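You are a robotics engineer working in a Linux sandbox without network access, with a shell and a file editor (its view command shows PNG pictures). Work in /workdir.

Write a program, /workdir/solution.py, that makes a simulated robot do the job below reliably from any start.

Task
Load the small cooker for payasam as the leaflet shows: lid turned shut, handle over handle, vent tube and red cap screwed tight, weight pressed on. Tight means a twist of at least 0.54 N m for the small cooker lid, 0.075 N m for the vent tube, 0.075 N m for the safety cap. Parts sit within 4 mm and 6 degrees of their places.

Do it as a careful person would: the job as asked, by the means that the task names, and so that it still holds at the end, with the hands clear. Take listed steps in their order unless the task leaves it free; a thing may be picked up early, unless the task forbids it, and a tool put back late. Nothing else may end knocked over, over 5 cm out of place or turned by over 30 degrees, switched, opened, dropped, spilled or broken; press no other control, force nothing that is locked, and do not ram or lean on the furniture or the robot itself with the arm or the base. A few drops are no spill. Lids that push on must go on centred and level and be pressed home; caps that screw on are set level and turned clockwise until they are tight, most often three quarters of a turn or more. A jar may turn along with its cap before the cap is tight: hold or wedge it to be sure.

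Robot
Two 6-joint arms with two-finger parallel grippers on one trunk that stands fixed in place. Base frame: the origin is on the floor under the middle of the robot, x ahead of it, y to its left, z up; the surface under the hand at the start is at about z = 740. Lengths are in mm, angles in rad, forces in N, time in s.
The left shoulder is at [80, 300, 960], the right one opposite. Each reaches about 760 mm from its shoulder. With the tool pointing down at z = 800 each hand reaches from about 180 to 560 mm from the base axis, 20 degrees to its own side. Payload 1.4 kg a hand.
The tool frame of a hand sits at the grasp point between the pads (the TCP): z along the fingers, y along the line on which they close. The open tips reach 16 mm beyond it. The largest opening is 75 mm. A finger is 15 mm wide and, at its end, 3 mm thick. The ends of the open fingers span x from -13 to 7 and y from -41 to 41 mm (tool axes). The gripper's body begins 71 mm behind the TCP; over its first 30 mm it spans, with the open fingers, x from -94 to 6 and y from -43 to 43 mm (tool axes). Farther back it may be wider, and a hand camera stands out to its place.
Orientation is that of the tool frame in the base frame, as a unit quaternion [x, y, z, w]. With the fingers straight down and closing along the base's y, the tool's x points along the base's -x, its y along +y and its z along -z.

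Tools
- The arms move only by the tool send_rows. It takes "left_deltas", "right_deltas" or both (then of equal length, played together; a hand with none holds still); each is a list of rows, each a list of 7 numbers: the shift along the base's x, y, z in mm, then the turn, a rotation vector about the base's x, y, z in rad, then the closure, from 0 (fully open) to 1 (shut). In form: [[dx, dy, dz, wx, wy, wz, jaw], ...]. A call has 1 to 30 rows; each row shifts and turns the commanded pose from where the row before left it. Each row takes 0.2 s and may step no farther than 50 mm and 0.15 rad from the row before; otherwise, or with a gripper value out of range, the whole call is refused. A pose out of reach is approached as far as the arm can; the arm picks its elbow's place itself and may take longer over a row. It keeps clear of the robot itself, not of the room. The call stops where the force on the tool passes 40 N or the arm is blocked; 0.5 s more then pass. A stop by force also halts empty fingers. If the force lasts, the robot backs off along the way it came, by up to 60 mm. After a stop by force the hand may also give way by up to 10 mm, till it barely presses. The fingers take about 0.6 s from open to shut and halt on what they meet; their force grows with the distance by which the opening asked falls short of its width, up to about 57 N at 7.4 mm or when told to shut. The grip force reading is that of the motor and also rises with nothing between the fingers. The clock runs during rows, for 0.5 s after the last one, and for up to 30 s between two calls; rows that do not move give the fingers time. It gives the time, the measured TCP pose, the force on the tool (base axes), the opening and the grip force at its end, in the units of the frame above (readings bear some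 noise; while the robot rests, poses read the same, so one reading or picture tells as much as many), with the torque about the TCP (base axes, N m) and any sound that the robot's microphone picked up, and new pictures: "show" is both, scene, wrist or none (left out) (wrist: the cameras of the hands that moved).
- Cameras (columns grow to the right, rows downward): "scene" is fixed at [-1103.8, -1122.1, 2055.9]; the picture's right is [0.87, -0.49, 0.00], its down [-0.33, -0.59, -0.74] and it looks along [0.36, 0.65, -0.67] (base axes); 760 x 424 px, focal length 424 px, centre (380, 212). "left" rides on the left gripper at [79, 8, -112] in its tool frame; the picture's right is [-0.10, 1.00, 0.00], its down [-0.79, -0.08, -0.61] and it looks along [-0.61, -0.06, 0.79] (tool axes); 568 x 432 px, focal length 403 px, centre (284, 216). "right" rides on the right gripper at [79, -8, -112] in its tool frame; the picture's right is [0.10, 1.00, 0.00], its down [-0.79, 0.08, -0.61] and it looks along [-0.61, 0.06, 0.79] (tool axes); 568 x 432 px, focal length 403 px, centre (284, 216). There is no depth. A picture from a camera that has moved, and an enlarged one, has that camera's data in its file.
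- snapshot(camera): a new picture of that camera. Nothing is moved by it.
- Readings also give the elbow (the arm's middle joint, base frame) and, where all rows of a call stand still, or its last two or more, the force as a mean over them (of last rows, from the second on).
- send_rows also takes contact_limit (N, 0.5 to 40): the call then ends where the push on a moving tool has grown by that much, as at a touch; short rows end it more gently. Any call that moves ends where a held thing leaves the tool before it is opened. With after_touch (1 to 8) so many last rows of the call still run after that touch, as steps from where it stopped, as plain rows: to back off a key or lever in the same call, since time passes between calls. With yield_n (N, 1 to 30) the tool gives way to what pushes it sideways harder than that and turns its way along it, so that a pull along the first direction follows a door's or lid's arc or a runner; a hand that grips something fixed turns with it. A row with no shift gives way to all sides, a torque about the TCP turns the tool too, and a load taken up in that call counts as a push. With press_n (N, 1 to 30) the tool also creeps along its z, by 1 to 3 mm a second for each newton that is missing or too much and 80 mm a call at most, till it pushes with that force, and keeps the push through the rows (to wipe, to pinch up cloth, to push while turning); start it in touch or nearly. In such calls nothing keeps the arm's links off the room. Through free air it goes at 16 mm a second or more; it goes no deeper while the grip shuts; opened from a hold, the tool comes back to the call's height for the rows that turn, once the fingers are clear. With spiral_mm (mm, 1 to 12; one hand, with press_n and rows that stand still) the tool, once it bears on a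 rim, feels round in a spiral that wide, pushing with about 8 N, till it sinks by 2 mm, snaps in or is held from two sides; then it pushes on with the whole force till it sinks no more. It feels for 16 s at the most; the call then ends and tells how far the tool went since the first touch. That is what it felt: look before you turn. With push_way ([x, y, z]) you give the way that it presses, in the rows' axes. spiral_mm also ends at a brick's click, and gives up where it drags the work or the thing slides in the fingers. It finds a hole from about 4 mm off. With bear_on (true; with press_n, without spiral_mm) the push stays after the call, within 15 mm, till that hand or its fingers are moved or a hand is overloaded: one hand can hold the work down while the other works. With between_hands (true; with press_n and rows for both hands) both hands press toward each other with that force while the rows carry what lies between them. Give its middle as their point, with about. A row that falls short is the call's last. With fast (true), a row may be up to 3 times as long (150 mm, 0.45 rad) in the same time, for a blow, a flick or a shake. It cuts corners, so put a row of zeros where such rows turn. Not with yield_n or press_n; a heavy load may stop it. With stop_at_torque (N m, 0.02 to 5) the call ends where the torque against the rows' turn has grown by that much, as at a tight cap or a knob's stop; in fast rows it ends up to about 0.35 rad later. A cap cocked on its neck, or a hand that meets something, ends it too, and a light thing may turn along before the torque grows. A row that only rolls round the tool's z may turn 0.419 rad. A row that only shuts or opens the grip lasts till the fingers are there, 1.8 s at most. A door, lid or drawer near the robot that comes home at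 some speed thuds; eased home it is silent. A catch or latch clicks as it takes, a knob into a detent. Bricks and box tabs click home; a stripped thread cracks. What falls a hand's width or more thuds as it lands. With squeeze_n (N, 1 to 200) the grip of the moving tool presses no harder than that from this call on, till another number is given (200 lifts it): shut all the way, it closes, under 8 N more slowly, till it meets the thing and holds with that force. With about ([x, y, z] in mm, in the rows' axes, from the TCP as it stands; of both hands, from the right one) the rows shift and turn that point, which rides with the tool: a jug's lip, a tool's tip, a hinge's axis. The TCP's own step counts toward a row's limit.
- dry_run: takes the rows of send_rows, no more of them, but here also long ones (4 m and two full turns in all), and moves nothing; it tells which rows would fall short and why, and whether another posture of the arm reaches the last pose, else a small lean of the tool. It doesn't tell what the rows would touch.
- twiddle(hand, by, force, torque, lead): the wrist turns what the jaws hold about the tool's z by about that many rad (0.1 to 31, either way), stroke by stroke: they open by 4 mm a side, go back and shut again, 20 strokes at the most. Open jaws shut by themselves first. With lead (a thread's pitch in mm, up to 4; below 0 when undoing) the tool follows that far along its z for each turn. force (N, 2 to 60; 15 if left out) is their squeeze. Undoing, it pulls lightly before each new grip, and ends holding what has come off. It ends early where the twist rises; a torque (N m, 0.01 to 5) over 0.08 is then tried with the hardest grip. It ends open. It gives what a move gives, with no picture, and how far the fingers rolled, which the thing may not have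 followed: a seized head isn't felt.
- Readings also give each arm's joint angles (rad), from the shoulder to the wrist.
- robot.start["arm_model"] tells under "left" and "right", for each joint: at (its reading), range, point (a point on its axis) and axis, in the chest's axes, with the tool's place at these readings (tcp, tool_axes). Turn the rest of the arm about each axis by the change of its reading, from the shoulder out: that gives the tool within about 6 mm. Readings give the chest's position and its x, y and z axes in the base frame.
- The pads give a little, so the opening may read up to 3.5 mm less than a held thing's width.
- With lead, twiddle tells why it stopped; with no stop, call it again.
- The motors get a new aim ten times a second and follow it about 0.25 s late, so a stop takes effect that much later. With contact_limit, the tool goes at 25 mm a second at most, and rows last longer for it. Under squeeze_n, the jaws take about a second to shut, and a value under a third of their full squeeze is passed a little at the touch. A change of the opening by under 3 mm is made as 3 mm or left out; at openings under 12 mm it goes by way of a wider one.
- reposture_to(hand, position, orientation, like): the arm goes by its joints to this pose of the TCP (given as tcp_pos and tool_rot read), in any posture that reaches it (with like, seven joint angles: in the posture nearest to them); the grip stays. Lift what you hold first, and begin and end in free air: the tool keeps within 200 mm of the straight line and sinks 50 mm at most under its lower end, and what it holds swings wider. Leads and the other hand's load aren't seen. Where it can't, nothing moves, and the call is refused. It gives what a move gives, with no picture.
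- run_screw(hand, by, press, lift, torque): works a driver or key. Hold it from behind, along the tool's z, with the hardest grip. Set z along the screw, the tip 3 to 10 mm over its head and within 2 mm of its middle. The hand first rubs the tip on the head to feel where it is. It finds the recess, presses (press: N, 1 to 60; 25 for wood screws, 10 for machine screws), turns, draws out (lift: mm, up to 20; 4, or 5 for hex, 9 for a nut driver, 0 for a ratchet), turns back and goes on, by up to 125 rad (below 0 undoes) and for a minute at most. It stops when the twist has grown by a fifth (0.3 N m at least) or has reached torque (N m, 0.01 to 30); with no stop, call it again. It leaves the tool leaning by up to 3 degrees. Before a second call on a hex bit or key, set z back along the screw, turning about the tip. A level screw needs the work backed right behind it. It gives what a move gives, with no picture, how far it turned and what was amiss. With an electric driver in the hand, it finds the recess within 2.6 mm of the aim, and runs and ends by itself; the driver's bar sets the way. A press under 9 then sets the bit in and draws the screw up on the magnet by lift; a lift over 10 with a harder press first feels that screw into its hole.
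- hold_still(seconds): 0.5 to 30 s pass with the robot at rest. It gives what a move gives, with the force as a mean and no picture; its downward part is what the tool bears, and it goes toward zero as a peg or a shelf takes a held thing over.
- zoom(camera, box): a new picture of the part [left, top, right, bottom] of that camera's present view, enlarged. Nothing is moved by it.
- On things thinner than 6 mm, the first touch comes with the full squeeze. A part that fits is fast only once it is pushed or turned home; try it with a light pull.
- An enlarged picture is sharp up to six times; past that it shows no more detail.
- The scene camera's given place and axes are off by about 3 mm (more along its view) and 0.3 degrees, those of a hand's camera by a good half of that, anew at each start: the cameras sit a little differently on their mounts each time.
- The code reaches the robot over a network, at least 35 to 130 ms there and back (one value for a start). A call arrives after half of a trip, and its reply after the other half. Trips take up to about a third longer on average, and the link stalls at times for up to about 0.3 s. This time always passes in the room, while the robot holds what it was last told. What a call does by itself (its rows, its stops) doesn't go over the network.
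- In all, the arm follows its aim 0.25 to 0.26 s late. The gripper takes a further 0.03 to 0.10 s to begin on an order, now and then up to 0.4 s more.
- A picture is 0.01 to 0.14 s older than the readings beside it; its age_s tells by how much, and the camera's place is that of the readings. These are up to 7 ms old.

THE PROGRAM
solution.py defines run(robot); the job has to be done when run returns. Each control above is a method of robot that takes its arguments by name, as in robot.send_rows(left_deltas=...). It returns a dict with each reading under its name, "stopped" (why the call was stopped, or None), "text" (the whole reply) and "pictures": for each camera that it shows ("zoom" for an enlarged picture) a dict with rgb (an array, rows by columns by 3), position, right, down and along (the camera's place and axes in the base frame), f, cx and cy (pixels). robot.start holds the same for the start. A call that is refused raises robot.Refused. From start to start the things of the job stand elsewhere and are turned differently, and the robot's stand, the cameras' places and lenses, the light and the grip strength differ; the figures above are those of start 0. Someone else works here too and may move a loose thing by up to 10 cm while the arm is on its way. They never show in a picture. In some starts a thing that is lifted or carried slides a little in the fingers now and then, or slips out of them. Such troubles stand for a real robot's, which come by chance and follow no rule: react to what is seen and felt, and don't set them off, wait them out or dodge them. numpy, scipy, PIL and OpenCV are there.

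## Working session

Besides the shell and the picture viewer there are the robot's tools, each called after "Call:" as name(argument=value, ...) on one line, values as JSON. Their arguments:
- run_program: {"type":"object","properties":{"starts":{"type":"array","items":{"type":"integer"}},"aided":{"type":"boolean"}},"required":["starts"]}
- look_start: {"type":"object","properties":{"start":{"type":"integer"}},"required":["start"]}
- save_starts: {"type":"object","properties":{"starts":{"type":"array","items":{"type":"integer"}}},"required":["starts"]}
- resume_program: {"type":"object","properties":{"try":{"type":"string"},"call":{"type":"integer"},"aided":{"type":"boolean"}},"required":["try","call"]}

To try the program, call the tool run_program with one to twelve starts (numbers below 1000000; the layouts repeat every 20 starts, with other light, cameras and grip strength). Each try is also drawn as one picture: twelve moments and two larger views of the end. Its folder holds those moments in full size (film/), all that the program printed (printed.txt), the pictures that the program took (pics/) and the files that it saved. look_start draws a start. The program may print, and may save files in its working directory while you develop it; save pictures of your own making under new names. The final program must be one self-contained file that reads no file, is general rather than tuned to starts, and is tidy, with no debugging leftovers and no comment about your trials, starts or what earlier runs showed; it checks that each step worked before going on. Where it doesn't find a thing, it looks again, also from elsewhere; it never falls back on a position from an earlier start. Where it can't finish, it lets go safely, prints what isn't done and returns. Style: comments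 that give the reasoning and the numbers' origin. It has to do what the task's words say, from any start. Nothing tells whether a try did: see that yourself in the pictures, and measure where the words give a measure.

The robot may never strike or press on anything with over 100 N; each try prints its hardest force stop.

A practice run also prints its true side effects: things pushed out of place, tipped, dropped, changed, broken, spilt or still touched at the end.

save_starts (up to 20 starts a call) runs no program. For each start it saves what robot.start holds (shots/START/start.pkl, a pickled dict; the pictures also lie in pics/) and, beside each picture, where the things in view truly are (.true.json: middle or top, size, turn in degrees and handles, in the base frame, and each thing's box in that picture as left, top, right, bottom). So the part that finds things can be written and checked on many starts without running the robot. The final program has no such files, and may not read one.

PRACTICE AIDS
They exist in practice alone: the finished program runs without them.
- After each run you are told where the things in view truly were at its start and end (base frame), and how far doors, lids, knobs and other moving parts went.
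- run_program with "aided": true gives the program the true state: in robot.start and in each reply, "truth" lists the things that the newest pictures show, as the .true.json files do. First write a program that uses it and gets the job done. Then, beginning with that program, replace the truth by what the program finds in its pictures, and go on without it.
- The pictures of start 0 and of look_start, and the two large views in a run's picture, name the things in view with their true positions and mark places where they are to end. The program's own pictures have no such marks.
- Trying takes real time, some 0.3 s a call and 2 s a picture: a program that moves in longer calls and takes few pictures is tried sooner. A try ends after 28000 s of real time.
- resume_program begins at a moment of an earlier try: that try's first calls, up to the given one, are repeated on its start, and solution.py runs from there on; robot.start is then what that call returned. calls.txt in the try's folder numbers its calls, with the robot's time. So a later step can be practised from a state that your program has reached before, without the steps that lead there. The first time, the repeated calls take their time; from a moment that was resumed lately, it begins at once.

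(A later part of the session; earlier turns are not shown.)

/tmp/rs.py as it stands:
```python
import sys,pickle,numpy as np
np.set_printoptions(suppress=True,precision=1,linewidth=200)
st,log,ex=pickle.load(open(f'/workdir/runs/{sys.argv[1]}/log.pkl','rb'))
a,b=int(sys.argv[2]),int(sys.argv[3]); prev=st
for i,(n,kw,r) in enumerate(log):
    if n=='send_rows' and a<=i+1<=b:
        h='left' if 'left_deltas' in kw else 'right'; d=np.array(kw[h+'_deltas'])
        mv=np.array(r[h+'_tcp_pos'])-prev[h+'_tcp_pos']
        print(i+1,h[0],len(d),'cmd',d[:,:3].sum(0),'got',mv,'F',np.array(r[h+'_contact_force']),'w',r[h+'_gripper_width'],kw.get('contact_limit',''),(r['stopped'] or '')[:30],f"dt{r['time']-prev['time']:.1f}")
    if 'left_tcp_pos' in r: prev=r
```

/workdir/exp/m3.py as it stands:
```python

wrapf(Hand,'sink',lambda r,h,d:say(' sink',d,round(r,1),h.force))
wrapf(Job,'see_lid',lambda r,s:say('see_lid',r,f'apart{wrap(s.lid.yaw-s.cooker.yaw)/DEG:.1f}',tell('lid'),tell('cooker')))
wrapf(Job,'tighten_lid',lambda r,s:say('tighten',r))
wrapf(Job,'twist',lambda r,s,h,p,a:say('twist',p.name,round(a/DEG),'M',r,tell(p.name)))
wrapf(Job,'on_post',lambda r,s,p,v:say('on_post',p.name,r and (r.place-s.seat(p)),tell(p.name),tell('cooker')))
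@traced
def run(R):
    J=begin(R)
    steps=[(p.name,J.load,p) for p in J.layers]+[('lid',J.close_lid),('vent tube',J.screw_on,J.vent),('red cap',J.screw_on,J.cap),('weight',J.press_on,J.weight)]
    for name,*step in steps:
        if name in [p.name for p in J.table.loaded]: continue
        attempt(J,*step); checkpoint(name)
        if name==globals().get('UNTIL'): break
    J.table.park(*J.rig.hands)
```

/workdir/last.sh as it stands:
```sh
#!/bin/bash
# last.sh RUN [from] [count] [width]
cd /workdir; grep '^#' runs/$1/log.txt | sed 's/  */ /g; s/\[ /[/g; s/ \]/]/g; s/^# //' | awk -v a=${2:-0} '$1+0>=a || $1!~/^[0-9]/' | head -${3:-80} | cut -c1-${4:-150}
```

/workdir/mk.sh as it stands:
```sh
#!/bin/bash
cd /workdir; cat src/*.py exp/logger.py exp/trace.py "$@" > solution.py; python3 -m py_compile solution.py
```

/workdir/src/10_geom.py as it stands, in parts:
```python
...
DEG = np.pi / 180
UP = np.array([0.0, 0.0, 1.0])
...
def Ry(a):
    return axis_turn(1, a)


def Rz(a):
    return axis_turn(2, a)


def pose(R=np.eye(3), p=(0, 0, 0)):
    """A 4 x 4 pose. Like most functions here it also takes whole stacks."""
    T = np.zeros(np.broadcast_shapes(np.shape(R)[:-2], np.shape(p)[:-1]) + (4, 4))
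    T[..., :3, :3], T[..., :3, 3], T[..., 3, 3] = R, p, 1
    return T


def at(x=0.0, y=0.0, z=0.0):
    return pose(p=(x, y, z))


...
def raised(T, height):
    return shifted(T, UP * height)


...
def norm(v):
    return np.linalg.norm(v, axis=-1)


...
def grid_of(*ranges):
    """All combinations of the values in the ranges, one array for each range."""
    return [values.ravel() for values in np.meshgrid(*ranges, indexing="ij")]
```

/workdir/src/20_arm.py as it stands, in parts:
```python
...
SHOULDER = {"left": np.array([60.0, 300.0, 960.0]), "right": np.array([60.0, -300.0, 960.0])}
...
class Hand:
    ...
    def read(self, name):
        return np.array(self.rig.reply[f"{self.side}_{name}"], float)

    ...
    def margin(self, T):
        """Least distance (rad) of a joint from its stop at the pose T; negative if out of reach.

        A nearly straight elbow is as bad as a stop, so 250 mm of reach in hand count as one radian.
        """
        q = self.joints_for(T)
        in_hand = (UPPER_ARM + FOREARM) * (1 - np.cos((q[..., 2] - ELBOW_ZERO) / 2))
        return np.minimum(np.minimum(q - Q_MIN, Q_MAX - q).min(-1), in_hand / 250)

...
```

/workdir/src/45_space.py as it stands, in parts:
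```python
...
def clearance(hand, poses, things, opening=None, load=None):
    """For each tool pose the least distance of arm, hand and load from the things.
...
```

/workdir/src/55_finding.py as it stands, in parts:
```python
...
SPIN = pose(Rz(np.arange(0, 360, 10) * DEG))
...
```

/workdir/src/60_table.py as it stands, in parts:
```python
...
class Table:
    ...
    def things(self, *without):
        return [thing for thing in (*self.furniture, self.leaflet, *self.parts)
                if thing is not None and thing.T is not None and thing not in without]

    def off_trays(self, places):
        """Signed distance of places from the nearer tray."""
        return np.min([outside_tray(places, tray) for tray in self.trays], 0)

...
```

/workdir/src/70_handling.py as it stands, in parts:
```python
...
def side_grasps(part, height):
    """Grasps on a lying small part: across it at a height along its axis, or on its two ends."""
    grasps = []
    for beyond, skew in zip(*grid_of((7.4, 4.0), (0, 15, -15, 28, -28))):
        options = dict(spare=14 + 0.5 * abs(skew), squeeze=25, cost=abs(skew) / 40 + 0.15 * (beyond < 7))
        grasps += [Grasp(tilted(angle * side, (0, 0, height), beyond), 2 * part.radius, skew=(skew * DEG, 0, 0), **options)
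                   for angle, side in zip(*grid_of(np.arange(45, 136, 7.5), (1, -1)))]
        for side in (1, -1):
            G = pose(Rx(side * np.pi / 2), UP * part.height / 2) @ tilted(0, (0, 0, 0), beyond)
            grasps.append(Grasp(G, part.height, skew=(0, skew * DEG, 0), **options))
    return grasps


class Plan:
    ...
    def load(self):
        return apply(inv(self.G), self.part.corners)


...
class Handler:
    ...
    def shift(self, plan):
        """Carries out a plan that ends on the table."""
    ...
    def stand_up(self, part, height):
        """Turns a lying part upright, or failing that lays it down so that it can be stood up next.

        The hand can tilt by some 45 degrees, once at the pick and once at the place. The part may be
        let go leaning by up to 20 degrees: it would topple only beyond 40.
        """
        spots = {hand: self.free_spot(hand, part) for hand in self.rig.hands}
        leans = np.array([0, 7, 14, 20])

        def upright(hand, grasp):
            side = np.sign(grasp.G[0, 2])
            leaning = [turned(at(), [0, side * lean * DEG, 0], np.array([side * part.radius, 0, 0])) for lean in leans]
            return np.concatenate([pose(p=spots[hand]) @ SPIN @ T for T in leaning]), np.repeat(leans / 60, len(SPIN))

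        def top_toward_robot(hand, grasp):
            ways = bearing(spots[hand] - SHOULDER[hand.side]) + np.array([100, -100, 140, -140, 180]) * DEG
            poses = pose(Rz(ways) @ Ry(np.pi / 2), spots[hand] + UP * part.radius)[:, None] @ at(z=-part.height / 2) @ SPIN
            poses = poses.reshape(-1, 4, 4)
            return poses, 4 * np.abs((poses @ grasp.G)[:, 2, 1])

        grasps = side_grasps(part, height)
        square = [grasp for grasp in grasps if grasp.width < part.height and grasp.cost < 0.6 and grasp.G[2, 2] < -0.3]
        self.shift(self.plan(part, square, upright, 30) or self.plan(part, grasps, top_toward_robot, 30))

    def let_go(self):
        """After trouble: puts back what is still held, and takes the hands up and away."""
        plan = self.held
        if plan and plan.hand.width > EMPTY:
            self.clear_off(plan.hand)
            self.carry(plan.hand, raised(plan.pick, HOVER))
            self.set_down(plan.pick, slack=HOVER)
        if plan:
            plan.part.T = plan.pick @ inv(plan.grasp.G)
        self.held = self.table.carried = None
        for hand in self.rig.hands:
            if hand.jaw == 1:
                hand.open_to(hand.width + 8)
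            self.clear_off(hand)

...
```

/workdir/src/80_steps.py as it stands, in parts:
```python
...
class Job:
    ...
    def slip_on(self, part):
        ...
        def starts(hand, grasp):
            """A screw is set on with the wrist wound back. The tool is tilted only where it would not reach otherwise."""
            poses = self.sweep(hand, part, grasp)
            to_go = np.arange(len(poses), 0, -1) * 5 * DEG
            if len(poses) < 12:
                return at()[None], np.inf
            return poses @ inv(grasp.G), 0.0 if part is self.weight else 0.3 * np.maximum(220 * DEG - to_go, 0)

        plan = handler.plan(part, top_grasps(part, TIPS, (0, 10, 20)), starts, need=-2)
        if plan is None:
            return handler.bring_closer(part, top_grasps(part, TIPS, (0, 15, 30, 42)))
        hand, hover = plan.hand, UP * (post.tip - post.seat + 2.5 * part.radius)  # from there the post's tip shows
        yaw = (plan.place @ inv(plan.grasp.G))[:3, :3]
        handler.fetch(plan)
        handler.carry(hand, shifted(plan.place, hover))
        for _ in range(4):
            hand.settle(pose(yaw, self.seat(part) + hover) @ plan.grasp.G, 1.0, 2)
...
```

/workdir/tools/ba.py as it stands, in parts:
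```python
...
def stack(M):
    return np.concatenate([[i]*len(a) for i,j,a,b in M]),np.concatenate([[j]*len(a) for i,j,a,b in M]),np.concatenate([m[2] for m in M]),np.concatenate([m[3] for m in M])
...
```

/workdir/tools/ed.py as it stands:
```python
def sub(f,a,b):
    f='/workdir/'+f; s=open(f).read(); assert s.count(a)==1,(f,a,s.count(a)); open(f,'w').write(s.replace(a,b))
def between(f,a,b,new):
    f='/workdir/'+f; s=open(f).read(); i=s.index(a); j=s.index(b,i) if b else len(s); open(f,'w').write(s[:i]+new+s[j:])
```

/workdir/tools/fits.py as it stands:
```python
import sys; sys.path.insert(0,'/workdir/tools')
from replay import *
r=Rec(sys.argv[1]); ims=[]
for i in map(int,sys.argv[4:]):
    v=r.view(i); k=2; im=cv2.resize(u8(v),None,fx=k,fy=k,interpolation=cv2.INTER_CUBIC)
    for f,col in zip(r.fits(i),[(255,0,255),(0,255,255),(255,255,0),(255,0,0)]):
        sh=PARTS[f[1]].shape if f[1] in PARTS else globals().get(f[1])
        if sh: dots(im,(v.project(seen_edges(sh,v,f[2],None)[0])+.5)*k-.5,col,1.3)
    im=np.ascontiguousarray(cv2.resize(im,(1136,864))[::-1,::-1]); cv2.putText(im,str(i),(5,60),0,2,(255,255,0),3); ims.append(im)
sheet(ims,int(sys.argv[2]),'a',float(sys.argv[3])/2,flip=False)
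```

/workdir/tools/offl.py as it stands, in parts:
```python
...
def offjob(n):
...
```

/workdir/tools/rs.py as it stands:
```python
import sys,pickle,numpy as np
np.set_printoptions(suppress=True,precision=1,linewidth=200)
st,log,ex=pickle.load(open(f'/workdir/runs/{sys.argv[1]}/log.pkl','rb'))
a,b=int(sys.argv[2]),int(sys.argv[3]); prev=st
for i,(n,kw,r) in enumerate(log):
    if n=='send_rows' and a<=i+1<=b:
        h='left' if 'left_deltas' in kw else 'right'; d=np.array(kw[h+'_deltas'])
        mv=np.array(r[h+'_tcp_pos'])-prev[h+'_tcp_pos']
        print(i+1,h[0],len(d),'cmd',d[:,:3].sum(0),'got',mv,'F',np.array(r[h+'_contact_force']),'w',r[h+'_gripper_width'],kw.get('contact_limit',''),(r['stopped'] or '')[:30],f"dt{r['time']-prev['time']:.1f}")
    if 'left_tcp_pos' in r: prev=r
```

```bash
cd /workdir && python3 - <<'E'
import sys; sys.path.insert(0,'tools')
from ed import *
sub('src/20_arm.py','in_hand / 250','in_hand / 125'); sub('src/20_arm.py','so 250 mm of reach','so 125 mm of reach')
f='src/70_handling.py'
between(f,'        def top_toward_robot(hand, grasp):','    def let_go(self):','''        grasps = side_grasps(part, height)
        square = [grasp for grasp in grasps if grasp.width < part.height and grasp.cost < 0.6 and grasp.G[2, 2] < -0.3]
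        plan = self.plan(part, square, upright, 30)
        if plan is None:
            now, spot = part.T, spots[min(self.rig.hands, key=lambda hand: norm(spots[hand] - SHOULDER[hand.side]))]
            poses, costs = [], []
            for yaw in np.arange(0, 360, 40) * DEG:
                part.T = pose(Rz(yaw) @ Ry(np.pi / 2), spot + UP * part.radius) @ at(z=-part.height / 2)
                then = self.plan(part, square, upright, 30)
                poses.extend(part.T @ SPIN)
                costs.extend([-0.3 * then.good if then else 3.0] * len(SPIN))
            part.T, poses = now, np.array(poses)
            plan = self.plan(part, grasps, lambda hand, grasp: (poses, 1 + np.array(costs) + 4 * np.abs((poses @ grasp.G)[:, 2, 1])), 30)
        self.shift(plan)

''')
f='src/80_steps.py'
s=open(f).read().replace('TIPS, (0, 10, 20))','TIPS, (0, 10, 20, 30))'); open(f,'w').write(s)
E
(time python3 tools/plans.py 1 8 0 2) > /tmp/p1 2>&1 & python3 tools/plans.py 4 12 14 19 > /tmp/p2 2>&1; wait; cat /tmp/p1 /tmp/p2 | cut -c1-220
```

```text
1 [ 409. -145.] r1.2 r2.0 r2.2 r3.0 r1.5 | lid l2.3 r3.0 l3.0 | v[235, 235, 215] r0.1 r2.3 | r[235, 235, 215] r2.2 | w[235, 235, 205] r2.2 r2.5
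8 [ 384. -102.] l1.8 r2.0 r2.2 r2.9 r1.5 | lid l2.5 r3.0 l3.0 | v[235, 235, 215] ----------r0.2 r1.5 r2.3 | r[235, 235, 215] r2.2 | w[235, 235, 205] r2.1 r2.5
0 [ 339. -140.] r1.9 r2.0 r2.2 r3.0 r1.5 | lid l2.5 r3.0 l3.0 | v[245, 235, 215] ----------r1.4 r1.8 r2.3 | r[245, 235, 215] r2.3 | w[245, 235, 215] r1.8 r2.7
2 [ 339. -110.] l1.9 r2.0 r2.2 r3.0 r1.5 | lid l2.7 r3.0 l3.0 | v[245, 235, 215] ----------r1.2 l1.8 r2.3 | r[245, 235, 215] r2.3 | w[245, 235, 215] r2.6 r2.6

real	1m18.924s
user	1m17.288s
sys	0m1.054s
4 [ 382. -132.] r1.6 r2.0 r2.2 r3.0 r1.5 | lid l2.4 r3.0 l3.0 | v[245, 235, 215] TROUBLE | r[245, 235, 215] r2.3 | w[245, 235, 210] r2.6 r2.6
12 [336.  -4.] l1.9 l2.0 r2.2 l3.0 r1.5 | lid l2.7 l3.0 l3.0 | v[235, 235, 215] ----------r1.4 r1.8 r2.2 | r[235, 235, 210] r2.2 | w[235, 220, 200] r2.5 r2.5
14 missing:vent tube [433.  -3.] l1.9 r2.0 r2.2 l2.9 r1.5 | lid l2.7 l3.0 l3.0 | v[0, 0, 155] | r[0, 0, 140] r0.8 | w[0, 0, 140] r1.9 r2.3
19 [337. -52.] l1.9 r2.0 r2.2 l3.0 r1.5 | lid l2.7 l3.0 l3.0 | v[245, 235, 215] TROUBLE | r[245, 235, 215] r2.3 | w[245, 235, 210] r1.6 r2.5
```

```bash
cd /workdir && python3 - <<'E'
import sys; sys.path.insert(0,'tools')
from ed import *
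f='src/70_handling.py'
sub(f,"now, spot = part.T, spots[min(self.rig.hands, key=lambda hand: norm(spots[hand] - SHOULDER[hand.side]))]","now, spot = part.T, spots[min(self.rig.hands, key=lambda hand: norm(part.place - SHOULDER[hand.side]))]")
E
cat > /tmp/a.py <<'E'
import sys; sys.path.insert(0,'/workdir/tools')
from offl import *
J=offjob(4); t=J.table; H=J.handler; v=J.vent; h=J.rig.right
res=[]
for g in side_grasps(v,9):
    P=v.T@SPIN@g.approach; ok=(P[:,2,2]<-0.45)&(np.abs(P[:,2,1])<0.45)
    for T in P[ok]:
        m=h.margin(np.stack([T,raised(T,45)]))
        if m.min()>0: res.append((m.min(),*m,clearance(h,T[None],t.things(v),g.opening)[0],T[2,2],T[2,1],g.width,g.cost))
res.sort(key=lambda r:-r[3]); print(len(res)); print(np.array(res[:10]))
print(t.off_trays(v.middle),t.leaflet.T[:3,3],t.leaflet.yaw/DEG)
E
python3 /tmp/a.py; python3 tools/plans.py 19 | cut -c1-200
```

```text
15
[[  0.07   0.07   0.07  -3.16  -0.64   0.15  20.     0.7 ]
 [  0.09   0.09   0.09  -3.43  -0.64   0.15  20.     0.85]
 [  0.03   0.04   0.03 -11.18  -0.73   0.33  20.     0.53]
 [  0.07   0.08   0.07 -11.25  -0.7    0.17  20.     0.15]
 [  0.14   0.15   0.14 -12.84  -0.66   0.34  20.     0.15]
 [  0.15   0.15   0.16 -13.14  -0.55   0.3   20.     0.85]
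 [  0.05   0.06   0.05 -13.62  -0.7    0.17  20.     0.  ]
 [  0.13   0.13   0.13 -15.1   -0.66   0.34  20.     0.  ]
 [  0.13   0.13   0.14 -15.4   -0.55   0.3   20.     0.7 ]
 [  0.03   0.04   0.03 -17.65  -0.71   0.    20.     0.53]]
19 [337. -52.] l1.9 r2.0 r2.2 l3.0 r1.5 | lid l2.7 l3.0 l3.0 | v[245, 235, 215] ----------r1.2 r1.8 r2.3 | r[245, 235, 215] r2.3 | w[245, 235, 210] r1.6 r2.5Traceback (most recent call last):
  File "/tmp/a.py", line 11, in <module>
    print(t.off_trays(v.middle),t.leaflet.T[:3,3],t.leaflet.yaw/DEG)
                                ^^^^^^^^^^^
AttributeError: 'NoneType' object has no attribute 'T'
```

```bash
cd /workdir && sed -i 's/^res=\[\]/t.put(J.cooker,pose(Rz(HANDLE_WAY),J.station()))\nfor p in J.layers+[J.lid]: p.T=pose(p=J.cooker.place)\nres=[]/; s/^print(t.off_trays.*/print([(p.name,p.middle.round()) for p in (J.cap,J.weight)],t.off_trays(v.middle))/' /tmp/a.py && python3 /tmp/a.py; python3 - <<'E'
import sys; sys.path.insert(0,'/workdir/tools')
from replay import *
for r in('026_start24','026_start28'):
    st,log,ex=pickle.load(open(f'/workdir/runs/{r}/log.pkl','rb')); d={}
    for n,kw,rep in log:
        for t in rep.get('truth') or []: d[t['name']]=t
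    print(r,d.get('vent tube',{}).get('centre'),d.get('vent tube',{}).get('yaw'))
E
```

```text
15
[[ 0.03  0.04  0.03  3.28 -0.71  0.   20.    0.53]
 [ 0.01  0.03  0.01  0.88 -0.71  0.   20.    0.38]
 [ 0.07  0.08  0.07 -0.09 -0.7   0.17 20.    0.15]
 [ 0.11  0.12  0.11 -0.62 -0.66  0.17 20.    0.53]
 [ 0.09  0.09  0.09 -0.79 -0.64  0.15 20.    0.85]
 [ 0.05  0.06  0.05 -2.46 -0.7   0.17 20.    0.  ]
 [ 0.09  0.1   0.09 -2.99 -0.66  0.17 20.    0.38]
 [ 0.14  0.15  0.14 -3.15 -0.66  0.34 20.    0.15]
 [ 0.07  0.07  0.07 -3.16 -0.64  0.15 20.    0.7 ]
 [ 0.03  0.04  0.03 -4.12 -0.73  0.33 20.    0.53]]
[('red cap', array([ 353., -445.,  751.])), ('weight', array([ 421., -466.,  756.]))] 83.0
026_start24 [718.0, -436.0, 750.0] 152.0
026_start28 [655.0, -491.0, 750.0] -23.0
```

```bash
cd /workdir && python3 - <<'E'
import sys; sys.path.insert(0,'tools')
from ed import *
f='src/70_handling.py'
sub(f,"grid_of((7.4, 4.0), (0, 15, -15, 28, -28))","grid_of((7.4, 4.0, 1.5), (0, 15, -15, 28, -28))")
sub(f,"0.15 * (beyond < 7))","((7.4 - beyond) / 8) ** 2)")
E
python3 tools/plans.py 4 | cut -c1-200; ./mk.sh exp/m3.py
```

```text
4 [ 382. -132.] r1.6 r2.0 r2.2 r3.0 r1.5 | lid l2.4 r3.0 l3.0 | v[245, 235, 215] r0.4 r2.3 | r[245, 235, 215] r2.3 | w[245, 235, 210] r2.6 r2.6
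```

Call:
run_program(starts=[0,1], aided=true)

```text
start 0: the program ran to its end; ended at 623 s after 304 calls; force stops 0; side effects: none; picture: runs/030_start0/film.png
truly, at the start (base frame, mm): small cooker middle [395.0, -180.0, 801.0], turned 180.0 degrees; cooker grid middle [454.0, 11.0, 753.0], turned 84.0 degrees; dal pan middle [310.0, -365.0, 762.0], turned 90.0 degrees; jaggery pan middle [460.0, -365.0, 762.0], turned 90.0 degrees; pan cover middle [295.0, 29.0, 757.0], turned 84.0 degrees; rubber gasket middle [439.0, -609.0, 749.0], turned -110.0 degrees; small cooker lid middle [397.0, 215.0, 769.0], turned -96.0 degrees; vent tube middle [561.0, -339.0, 750.0], turned 65.0 degrees; safety cap middle [418.0, -455.0, 751.0], turned -110.0 degrees; whistle weight middle [222.0, -461.0, 752.0], turned 89.0 degrees; green tray middle [390.0, 159.0, 746.0], turned -96.0 degrees; green tray middle [385.0, -505.0, 746.0], turned -90.0 degrees; cooker leaflet middle [702.0, -187.0, 873.0], turned -93.0 degrees
truly, at the end (base frame, mm): small cooker middle [316.0, -119.0, 801.0], turned 140.0 degrees; cooker grid middle [348.0, -145.0, 753.0], turned 51.0 degrees; dal pan middle [345.0, -364.0, 762.0], turned 48.0 degrees; jaggery pan middle [460.0, -365.0, 762.0], turned 90.0 degrees; pan cover middle [295.0, 29.0, 757.0], turned 84.0 degrees; rubber gasket middle [439.0, -609.0, 749.0], turned -110.0 degrees; small cooker lid middle [397.0, 215.0, 769.0], turned -96.0 degrees; safety cap middle [418.0, -455.0, 751.0], turned -110.0 degrees; whistle weight middle [222.0, -461.0, 752.0], turned 89.0 degrees; green tray middle [385.0, -505.0, 746.0], turned -90.0 degrees; green tray middle [390.0, 159.0, 746.0], turned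 -96.0 degrees; cooker leaflet middle [702.0, -187.0, 873.0], turned -93.0 degrees
Trouble: the grid slipped out of the fingers.
Trouble: the cooker is not where it was.
Trouble: the cooker is not where it was.
Trouble: the cooker is not where it was.
Trouble: the cooker is not where it was.
Trouble: the cooker is not where it was.
Trouble: the cooker is not where it was.
CRASH Trouble('the cooker is not where it was')

start 1: the program ran to its end; ended at 1412 s after 630 calls; force stops 0; side effects: none; picture: runs/030_start1/film.png
truly, at the start (base frame, mm): small cooker middle [495.0, -180.0, 801.0], turned -180.0 degrees; cooker grid middle [583.0, 10.0, 753.0], turned 86.0 degrees; dal pan middle [434.0, -368.0, 762.0], turned 92.0 degrees; jaggery pan middle [583.0, -362.0, 762.0], turned 92.0 degrees; pan cover middle [441.0, 6.0, 758.0], turned -5.0 degrees; rubber gasket middle [517.0, -605.0, 749.0], turned 92.0 degrees; small cooker lid middle [518.0, 212.0, 769.0], turned -94.0 degrees; vent tube middle [639.0, -457.0, 754.0], turned -116.0 degrees; safety cap middle [424.0, -448.0, 751.0], turned -3.0 degrees; whistle weight middle [402.0, -534.0, 756.0], turned 28.0 degrees; green tray middle [513.0, 156.0, 746.0], turned -94.0 degrees; green tray middle [513.0, -505.0, 746.0], turned -88.0 degrees
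truly, at the end (base frame, mm): small cooker middle [351.0, -118.0, 801.0], turned 141.0 degrees; dal pan middle [385.0, -144.0, 774.0], turned 153.0 degrees; jaggery pan middle [383.0, -145.0, 807.0], turned 148.0 degrees; pan cover middle [433.0, 8.0, 758.0], turned -3.0 degrees; rubber gasket middle [517.0, -605.0, 749.0], turned 92.0 degrees; small cooker lid middle [518.0, 212.0, 769.0], turned -94.0 degrees; vent tube middle [639.0, -457.0, 754.0], turned 160.0 degrees; safety cap middle [424.0, -448.0, 751.0], turned -3.0 degrees; whistle weight middle [452.0, -524.0, 757.0], turned -63.0 degrees; green tray middle [513.0, 156.0, 746.0], turned -94.0 degrees; cooker leaflet middle [807.0, -188.0, 873.0], turned -88.0 degrees
Trouble: the left hand was stopped on its way (stopped in row 7 (left hand): the held thing left the tool; the commanded pose is now the measured one).
Trouble: the fingers met something beside the grid.
Trouble: no free way for the right hand.
Trouble: no free way for the right hand.
Trouble: no free way for the right hand.
Trouble: no free way for the right hand.
Trouble: no free way for the right hand.
Trouble: no free way for the right hand.
CRASH Trouble('no free way for the right hand')
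```

```bash
cd /workdir && ./last.sh 030_start0 50 62 135 | grep -v "^[0-9]* lower"
```

```text
52 small red cap s0.95 n54 tilt0 err [1.76 -0.11 2.38]
52 CHECKPOINT survey
55 fit measure cooker r s0.74 n199 d[0.04 1.41 -0.39] tilt0.0 err[-0.24 -1.25 -0.39]
55 plan cooker right 3.00 pick[323. -181. 843.] z[-0. -0. -1.] place[250. -67. 843.] z[0. 0. -1.] w30.0
58 fit measure cooker r s0.75 n65 d[-1.1 1.23 0.59] tilt0.0 err[-1.34 -0.01 0.59]
60 fit measure cooker r s0.66 n59 d[0.42 -0.65 -0.48] tilt0.0 err[-0.92 -0.66 -0.48]
64 grip 29.6 [1.9 1.8 3.3]
71 fit measure cooker r s0.80 n195 d[6. -9.83 -0.02] tilt0.0 err[-1.09 -2.26 -0.02]
71 fit inspect grid r s0.24 n61 d[9.54 3.42 1.36] tilt1.0 err[-95.85 -161.11 1.36]
71 inspect grid False
74 fit measure grid r s0.80 n196 d[-2.03 -4.85 -3.6] tilt0.0 err[-0.79 -0.1 -3.6]
74 fit measure grid r s0.81 n197 d[-2.14 -4.94 -3.41] tilt1.4 err[-0.9 -0.18 -3.41]
74 plan grid right 1.94 pick[435. 67. 772.] z[0.32 0.12 -0.94] place[368. -108. 795.] z[0.39 0.08 -0.92] w3
77 fit measure grid r s0.88 n121 d[0.29 0.15 2.03] tilt0.0 err[-0.49 0.05 2.03]
77 fit measure grid r s0.89 n121 d[0.11 0.13 2.25] tilt0.2 err[-0.68 0.03 2.25]
80 fit measure grid r s0.84 n107 d[0.54 -1.11 -1.5] tilt0.0 err[0.05 -1.06 -1.5]
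80 fit measure grid r s0.88 n112 d[-0.06 -1.31 -0.94] tilt0.3 err[-0.56 -1.25 -0.94]
85 grip 2.5 [-0.1 0.4 7.7]
87 fit regard grid r s0.64 n73 d[1.64 4.13 -3.77] tilt4.4 err[-5.39 0.61 4.63]
89 fit regard grid r s0.79 n94 d[2.82 -2.76 -2.86] tilt17.7 err[0.27 0.24 4.58]
89 fit measure cooker r s0.71 n146 d[-0.03 0.36 2.43] tilt0.0 err[-1.12 -1.9 2.43]
97 TROUBLE the grid slipped out of the fingers
102 fit measure cooker r s0.78 n184 d[0.38 4.62 0.2] tilt0.0 err[-0.75 -1.28 0.2]
102 fit inspect grid r s0.84 n209 d[-1.91 -6.28 -2.45] tilt1.2 err[-0.96 -2.83 -2.45]
102 inspect grid True [-1.91 -6.28 1.55] TRUE[-1.71 -4.72 4.] y52 t0
102 plan grid right 0.67 pick[331. -126. 769.] z[0.07 -0.16 -0.98] place[331. -126. 769.] z[0.07 -0.16 -0.98] w0
105 fit measure cooker r s0.64 n125 d[-0.17 2.04 0.41] tilt0.0 err[-0.92 0.76 0.41]
113 sink 3 0.6 [0.2 -1. 18.8]
122 fit measure cooker r s0.79 n185 d[0.32 -1.64 -0.1] tilt0.0 err[-0.59 -0.88 -0.1]
122 fit inspect grid r s0.85 n212 d[0.31 3.97 -2.5] tilt1.1 err[-0.58 -2.19 -2.5]
122 inspect grid True [0.31 3.97 1.5] TRUE[0.29 5.28 4.] y50 t0
122 plan grid right 0.70 pick[328. -170. 769.] z[0.09 0.13 -0.99] place[328. -170. 769.] z[0.09 0.13 -0.99] w0
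125 fit measure cooker r s0.46 n116 d[0.58 1.02 -0.03] tilt0.0 err[-0.01 0.14 -0.03]
133 sink 3 0.5 [-2.1 -0.9 21.8]
142 fit measure cooker r s0.78 n182 d[-0.15 -1.51 -0.05] tilt0.0 err[-0.16 -1.37 -0.05]
142 fit inspect grid r s0.84 n209 d[-1.49 1.03 -2.29] tilt1.2 err[0.06 -2.63 -2.29]
142 inspect grid True [-1.49 1.03 1.71] TRUE[-1.71 2.28 4.] y51 t0
142 CHECKPOINT grid
145 fit measure cooker r s0.81 n188 d[-0.02 0.24 -0.13] tilt0.0 err[-0.18 -1.13 -0.13]
145 fit inspect dal pan r s0.84 n187 d[-5.07 3.48 7.29] tilt1.2 err[34.45 220.07 19.29]
145 inspect dal pan False
148 fit measure dal pan r s0.67 n149 d[1.3 0.5 0.81] tilt0.0 err[1.24 -1.19 0.81]
148 fit measure dal pan r s0.70 n156 d[0.4 -0.15 1.4] tilt2.6 err[0.34 -1.84 1.4]
148 plan dal pan right 2.10 pick[323. -418. 787.] z[0.34 0.06 -0.94] place[367. -192. 811.] z[0.36 0.01 -0.93] w3
151 fit measure dal pan r s0.76 n120 d[0.9 -1.43 -0.64] tilt0.0 err[2.14 -2.62 -0.64]
151 fit measure dal pan r s0.82 n131 d[0.83 -1.51 -0.52] tilt0.3 err[2.07 -2.7 -0.52]
154 fit measure dal pan r s0.68 n105 d[0.68 -0.13 -0.29] tilt0.0 err[2.82 -2.76 -0.29]
154 fit measure dal pan r s0.77 n119 d[0.35 -0.28 -0.1] tilt0.3 err[2.49 -2.9 -0.1]
158 grip 3.4 [-0.2 0.3 1.]
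160 fit regard dal pan r s0.62 n71 d[5.47 0.17 1.11] tilt0.5 err[2.34 -2.53 0.78]
162 fit regard dal pan r s0.69 n78 d[-0.23 -0.39 0.2] tilt6.5 err[2.14 -5.05 1.68]
162 fit measure cooker r s0.54 n143 d[0.09 -1.5 -0.21] tilt0.0 err[-0.08 -2.64 -0.21]
162 TROUBLE the cooker is not where it was
172 fit measure cooker r s0.77 n178 d[-0.92 1.35 0.16] tilt0.0 err[-1.09 0.22 0.16]
172 fit inspect dal pan r s0.82 n183 d[-4.87 3.54 7.31] tilt1.5 err[28.74 221.47 19.31]
```

```bash
cd /workdir && python3 tools/rs.py 030_start0 85 99 | cut -c1-150; python3 tools/rs.py 030_start0 108 119 | cut -c1-150; python3 tools/fits.py 030_start0 3 0.7 89 162 102
```

```text
85 r 3 cmd [0. 0. 0.] got [ 1.3 -1.6  0.2] F [-0.1  0.4  7.7] w 2.5   dt1.4
86 r 7 cmd [-0.2  1.7 42.2] got [ 1.5  3.1 34.8] F [-0.5 -0.2 -1.2] w 2.5   dt1.9
87 r 1 cmd [0. 0. 0.] got [0.1 0.1 0.1] F [ 0.  -0.1 -1.9] w 2.5   dt0.8
88 r 25 cmd [-209.8 -314.5  172.7] got [-210.5 -315.2  176.1] F [1.  0.1 0.8] w 2.5   dt5.9
89 r 1 cmd [0. 0. 0.] got [ 0.   0.  -0.1] F [ 0.7  0.1 -0.1] w 2.5   dt0.8
90 r 13 cmd [134.1 138.5 -42.6] got [132.8 140.9 -43.3] F [-0.2  0.  -0.1] w 2.5   dt3.7
91 r 2 cmd [ 1.3 -2.4  0.7] got [ 0.2 -2.9  0.3] F [ 1.5  1.1 -0.8] w 2.5   dt1.0
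92 r 2 cmd [1.1 0.5 0.4] got [1.5 0.1 0.6] F [ 1.2  0.5 -0.4] w 2.5   dt0.9
93 r 17 cmd [  -1.5    1.7 -127.7] got [  -0.7    0.6 -126.7] F [-0.5  0.5 -0.9] w 2.5 10  dt5.9
94 r 5 cmd [ -1.    1.3 -13. ] got [ -1.5   0.5 -12.7] F [0.7 0.7 0.5] w 2.5 10  dt1.6
95 r 4 cmd [ 0.5  0.8 -6.3] got [ 1.6  1.8 -5.9] F [0.  0.1 1.5] w 2.3 10  dt1.4
96 r 4 cmd [-1.2 -0.9 -4.4] got [ 0.4 -1.  -4.2] F [-0.1 -0.4  1.2] w 0.0 10 stopped in row 4 (right hand): dt1.4
97 r 2 cmd [-1.6  0.1 -0.2] got [-2.  -0.4 -0.7] F [-0.6 -0.3 -0.8] w 0.0 18  dt1.1
98 r 1 cmd [0. 0. 0.] got [0.6 0.6 0.2] F [-1.  -0.4 -0.3] w 8.0   dt1.0
99 r 12 cmd [ 0.9 -1.  95.9] got [ 1.9 -1.  95.8] F [ 1.4  0.7 -0.7] w 8.0   dt3.0
108 r 17 cmd [  -1.8    1.7 -125.9] got [  -3.5    0.9 -125.4] F [-0.3  0.4  0.8] w 0.0 10  dt5.9
109 r 5 cmd [  1.6   0.9 -12.5] got [  2.8   0.6 -12.1] F [0.4 0.6 1.2] w 0.0 10  dt1.6
110 r 4 cmd [-1.2  0.4 -6.4] got [-1.9  0.3 -6.5] F [ 0.6 -1.2  1.1] w 0.0 10  dt1.3
111 r 3 cmd [ 0.6  0.1 -3.9] got [ 0.3 -0.3 -0.2] F [0.8 1.  3.9] w 0.0 10 stopped in row 3 (right hand): dt1.3
112 r 3 cmd [ 0.3  0.4 -3.7] got [-0.2  0.3 -0.9] F [ 1.3 -0.6 13.7] w 0.0 18  dt1.2
113 r 3 cmd [ 0.  0. -3.] got [-0.5 -0.3 -0.6] F [ 0.2 -1.  18.8] w 0.0   dt1.1
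114 r 2 cmd [1.9 6.4 0.1] got [-0.4  1.5  0. ] F [ 0.3 -4.5 20.3] w 0.0   dt1.0
115 r 2 cmd [2.3 4.9 0.1] got [0.3 0.5 0.2] F [-0.9 -5.4 21.3] w 0.0   dt1.0
116 r 2 cmd [ 2.   4.4 -0.1] got [ 0.   0.2 -0.1] F [-0.6 -3.7 23.5] w 0.0   dt1.0
117 r 2 cmd [ 2.   4.2 -0. ] got [ 0.1  0.5 -0.2] F [-0.9 -6.9 23. ] w 0.0   dt1.0
118 r 5 cmd [ 0.1 -0.2 15. ] got [ 8.1 15.2  7.8] F [ 0.8  0.  -0.9] w 0.0   dt1.5
119 r 13 cmd [  1.2  -1.5 143. ] got [  2.9  -0.1 142. ] F [ 0.1 -0.3 -0.4] w 0.0   dt3.2
```

View /workdir/pics/a.png

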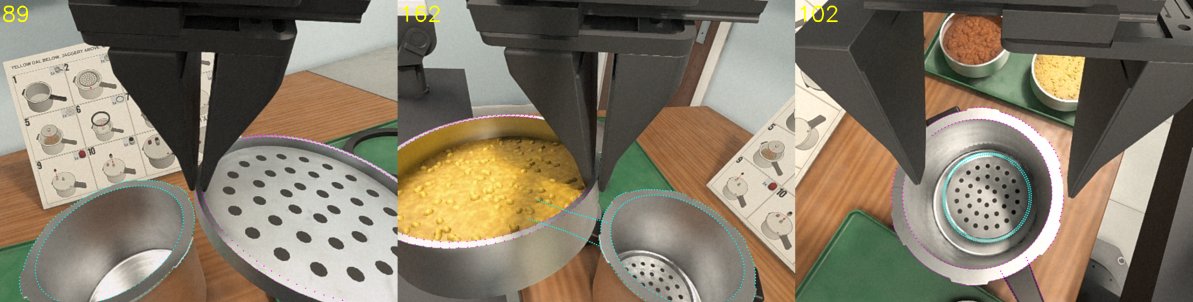

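```bash
cd /workdir && ./last.sh 030_start1 70 400 140 | grep -E "TROUBLE|plan|inspect [a-z ]* (True|False)|regard|CHECK|grip" | head -48
```

```text
73 grip 29.7 [-1.5 0.4 3.8]
81 inspect grid False
86 plan grid left 1.10 pick[580. 67. 771.] z[0.42 0.07 -0.91] place[429. -122. 795.] z[0.39 -0.26 -0.88] w3
97 grip 1.8 [-3.3 2. 2.8]
99 fit regard grid l s0.60 n87 d[-0.97 3.24 -11.97] tilt9.7 err[5.99 1.07 2.24]
101 TROUBLE the left hand was stopped on its way (stopped in row 7 (left hand): the held thing left the tool; the commanded pose is now the 
108 inspect grid False
154 plan grid right 1.94 pick[336. 132. 768.] z[0.32 0.12 -0.94] place[345. -119. 795.] z[-0.01 0.4 -0.92] w3
169 TROUBLE the fingers met something beside the grid
174 inspect grid False
179 plan grid right 1.94 pick[408. 94. 771.] z[-0.01 0.36 -0.93] place[428. -121. 795.] z[0.01 0.4 -0.92] w3
192 grip 2.1 [-1.9 -1.2 4.6]
194 fit regard grid r s0.65 n90 d[9.52 0.79 -9.69] tilt11.2 err[14.9 -3.45 4.5]
197 fit regard grid r s0.56 n78 d[-0.79 0.95 -1.07] tilt20.7 err[11.43 -3.05 2.3]
209 inspect grid True [-8.09 0.27 1.98] TRUE[-8.71 1.28 4.] y-47 t0
209 plan grid right 0.76 pick[361. -146. 769.] z[0.17 -0. -0.99] place[361. -146. 769.] z[0.17 -0. -0.99] w0
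231 inspect grid True [-3.79 0.53 1.86] TRUE[-6.19 0.69 4.] y-46 t0
231 plan grid right 0.59 pick[402. -174. 769.] z[-0.1 0.15 -0.98] place[402. -174. 769.] z[-0.1 0.15 -0.98] w0
252 inspect grid True [-3.41 0.19 1.56] TRUE[-5.19 0.69 4.] y-46 t0
252 plan grid right 0.55 pick[382. -167. 768.] z[0.04 0.3 -0.95] place[382. -167. 768.] z[0.04 0.3 -0.95] w0
274 inspect grid True [-2.93 0.38 1.71] TRUE[-5.19 0.69 4.] y-46 t0
274 CHECKPOINT grid
277 inspect dal pan False
280 plan dal pan right 2.16 pick[440. -420. 787.] z[0.34 -0. -0.94] place[426. -175. 811.] z[0.31 0.19 -0.93] w3
291 grip 2.8 [-2. 0.2 -0.3]
293 fit regard dal pan r s0.71 n84 d[7.4 -0.32 2.12] tilt1.1 err[6.49 0.86 1.16]
296 fit regard dal pan r s0.67 n80 d[-0.54 0.33 -0.12] tilt5.8 err[3.01 3.12 -0.14]
308 inspect dal pan True [-7.76 2.49 17.47] TRUE[-9.19 2.69 17.] y135 t1
308 plan dal pan right 0.60 pick[429. -127. 799.] z[0.4 -0.3 -0.86] place[429. -127. 799.] z[0.4 -0.3 -0.86] w3
319 grip 5.6 [-1.1 -0.7 1.4]
328 inspect dal pan True [-1.76 -2.27 16.46] TRUE[-3.19 -1.31 16.] y138 t0
328 plan dal pan right 0.60 pick[434. -131. 798.] z[0.41 -0.3 -0.86] place[434. -131. 798.] z[0.41 -0.3 -0.86] w3
340 grip 6.6 [-0.1 0.3 1.]
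351 inspect dal pan True [-1.06 -5.36 16.87] TRUE[-2.19 -4.31 16.] y143 t0
351 plan dal pan right 0.60 pick[389. -101. 798.] z[0.42 0.27 -0.86] place[389. -101. 798.] z[0.42 0.27 -0.86] w3
362 grip 5.2 [-2.1 -0.6 2.3]
373 inspect dal pan True [2.65 -1.4 16.61] TRUE[0.81 -1.31 16.] y146 t0
373 plan dal pan right 0.60 pick[375. -100. 799.] z[0.3 0.41 -0.86] place[375. -100. 799.] z[0.3 0.41 -0.86] w3
384 grip 5.6 [-2.9 -0.5 3.1]
394 inspect dal pan True [3.32 -0.87 16.33] TRUE[1.81 -0.31 16.] y149 t0
394 plan dal pan right 0.59 pick[360. -108. 798.] z[0.15 0.48 -0.86] place[360. -108. 798.] z[0.15 0.48 -0.86] w3
405 grip 5.9 [0.8 -0.2 0.4]
415 inspect dal pan True [0.21 1.15 16.24] TRUE[-1.19 1.69 16.] y153 t0
415 CHECKPOINT dal pan
418 inspect jaggery pan False
421 plan jaggery pan right 2.31 pick[535. -356. 787.] z[-0.06 -0.34 -0.94] place[358. -185. 835.] z[0.23 -0.26 -0.94] w3
433 grip 3.5 [0.3 -0.1 1.8]
435 fit regard jaggery pan r s0.57 n71 d[-2.58 -5.88 -0.32] tilt1.8 err[3.91 0.87 1.67]
```

```bash
cd /workdir && ls && wc -l src/*.py && ls tools exp && ls runs | tail -20
```

```text
__pycache__
exp
last.sh
mk.sh
pics
runs
shots
solution.py
src
start0
tab.py
tools
   128 src/10_geom.py
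   205 src/20_arm.py
   229 src/30_vision.py
   110 src/40_calib.py
   169 src/45_space.py
   108 src/50_parts.py
   172 src/55_finding.py
   203 src/60_table.py
   332 src/70_handling.py
   468 src/80_steps.py
    32 src/90_run.py
  2156 total
exp:
base0.py
common.py
d1.py
e1.py
e10.py
e11.py
e12.py
e13.py
e14.py
e15.py
e2.py
e3.py
e4.py
e5.py
e6.py
e7.py
e8.py
e9.py
logger.py
m1.py
m2.py
m3.py
trace.py
truths.py

tools:
ba.py
ba2.py
cal2.py
cal3.py
cal4.py
cal5.py
cal6.py
cal7.py
cp.py
dev.py
dims.py
ed.py
errm.py
errm2.py
errm3.py
fits.py
full.py
inpot.py
lay.py
meas.py
offl.py
pics.py
plans.py
plot.py
replay.py
rs.py
rz.py
sfm.py
surv.py
tr.py
traycal.py
vis.py
026_start20
026_start21
026_start22
026_start23
026_start24
026_start25
026_start26
026_start27
026_start28
026_start29
027_start0
027_start1
028_start0
028_start1
028_start2
029_start0
029_start1
029_start2
030_start0
030_start1
```

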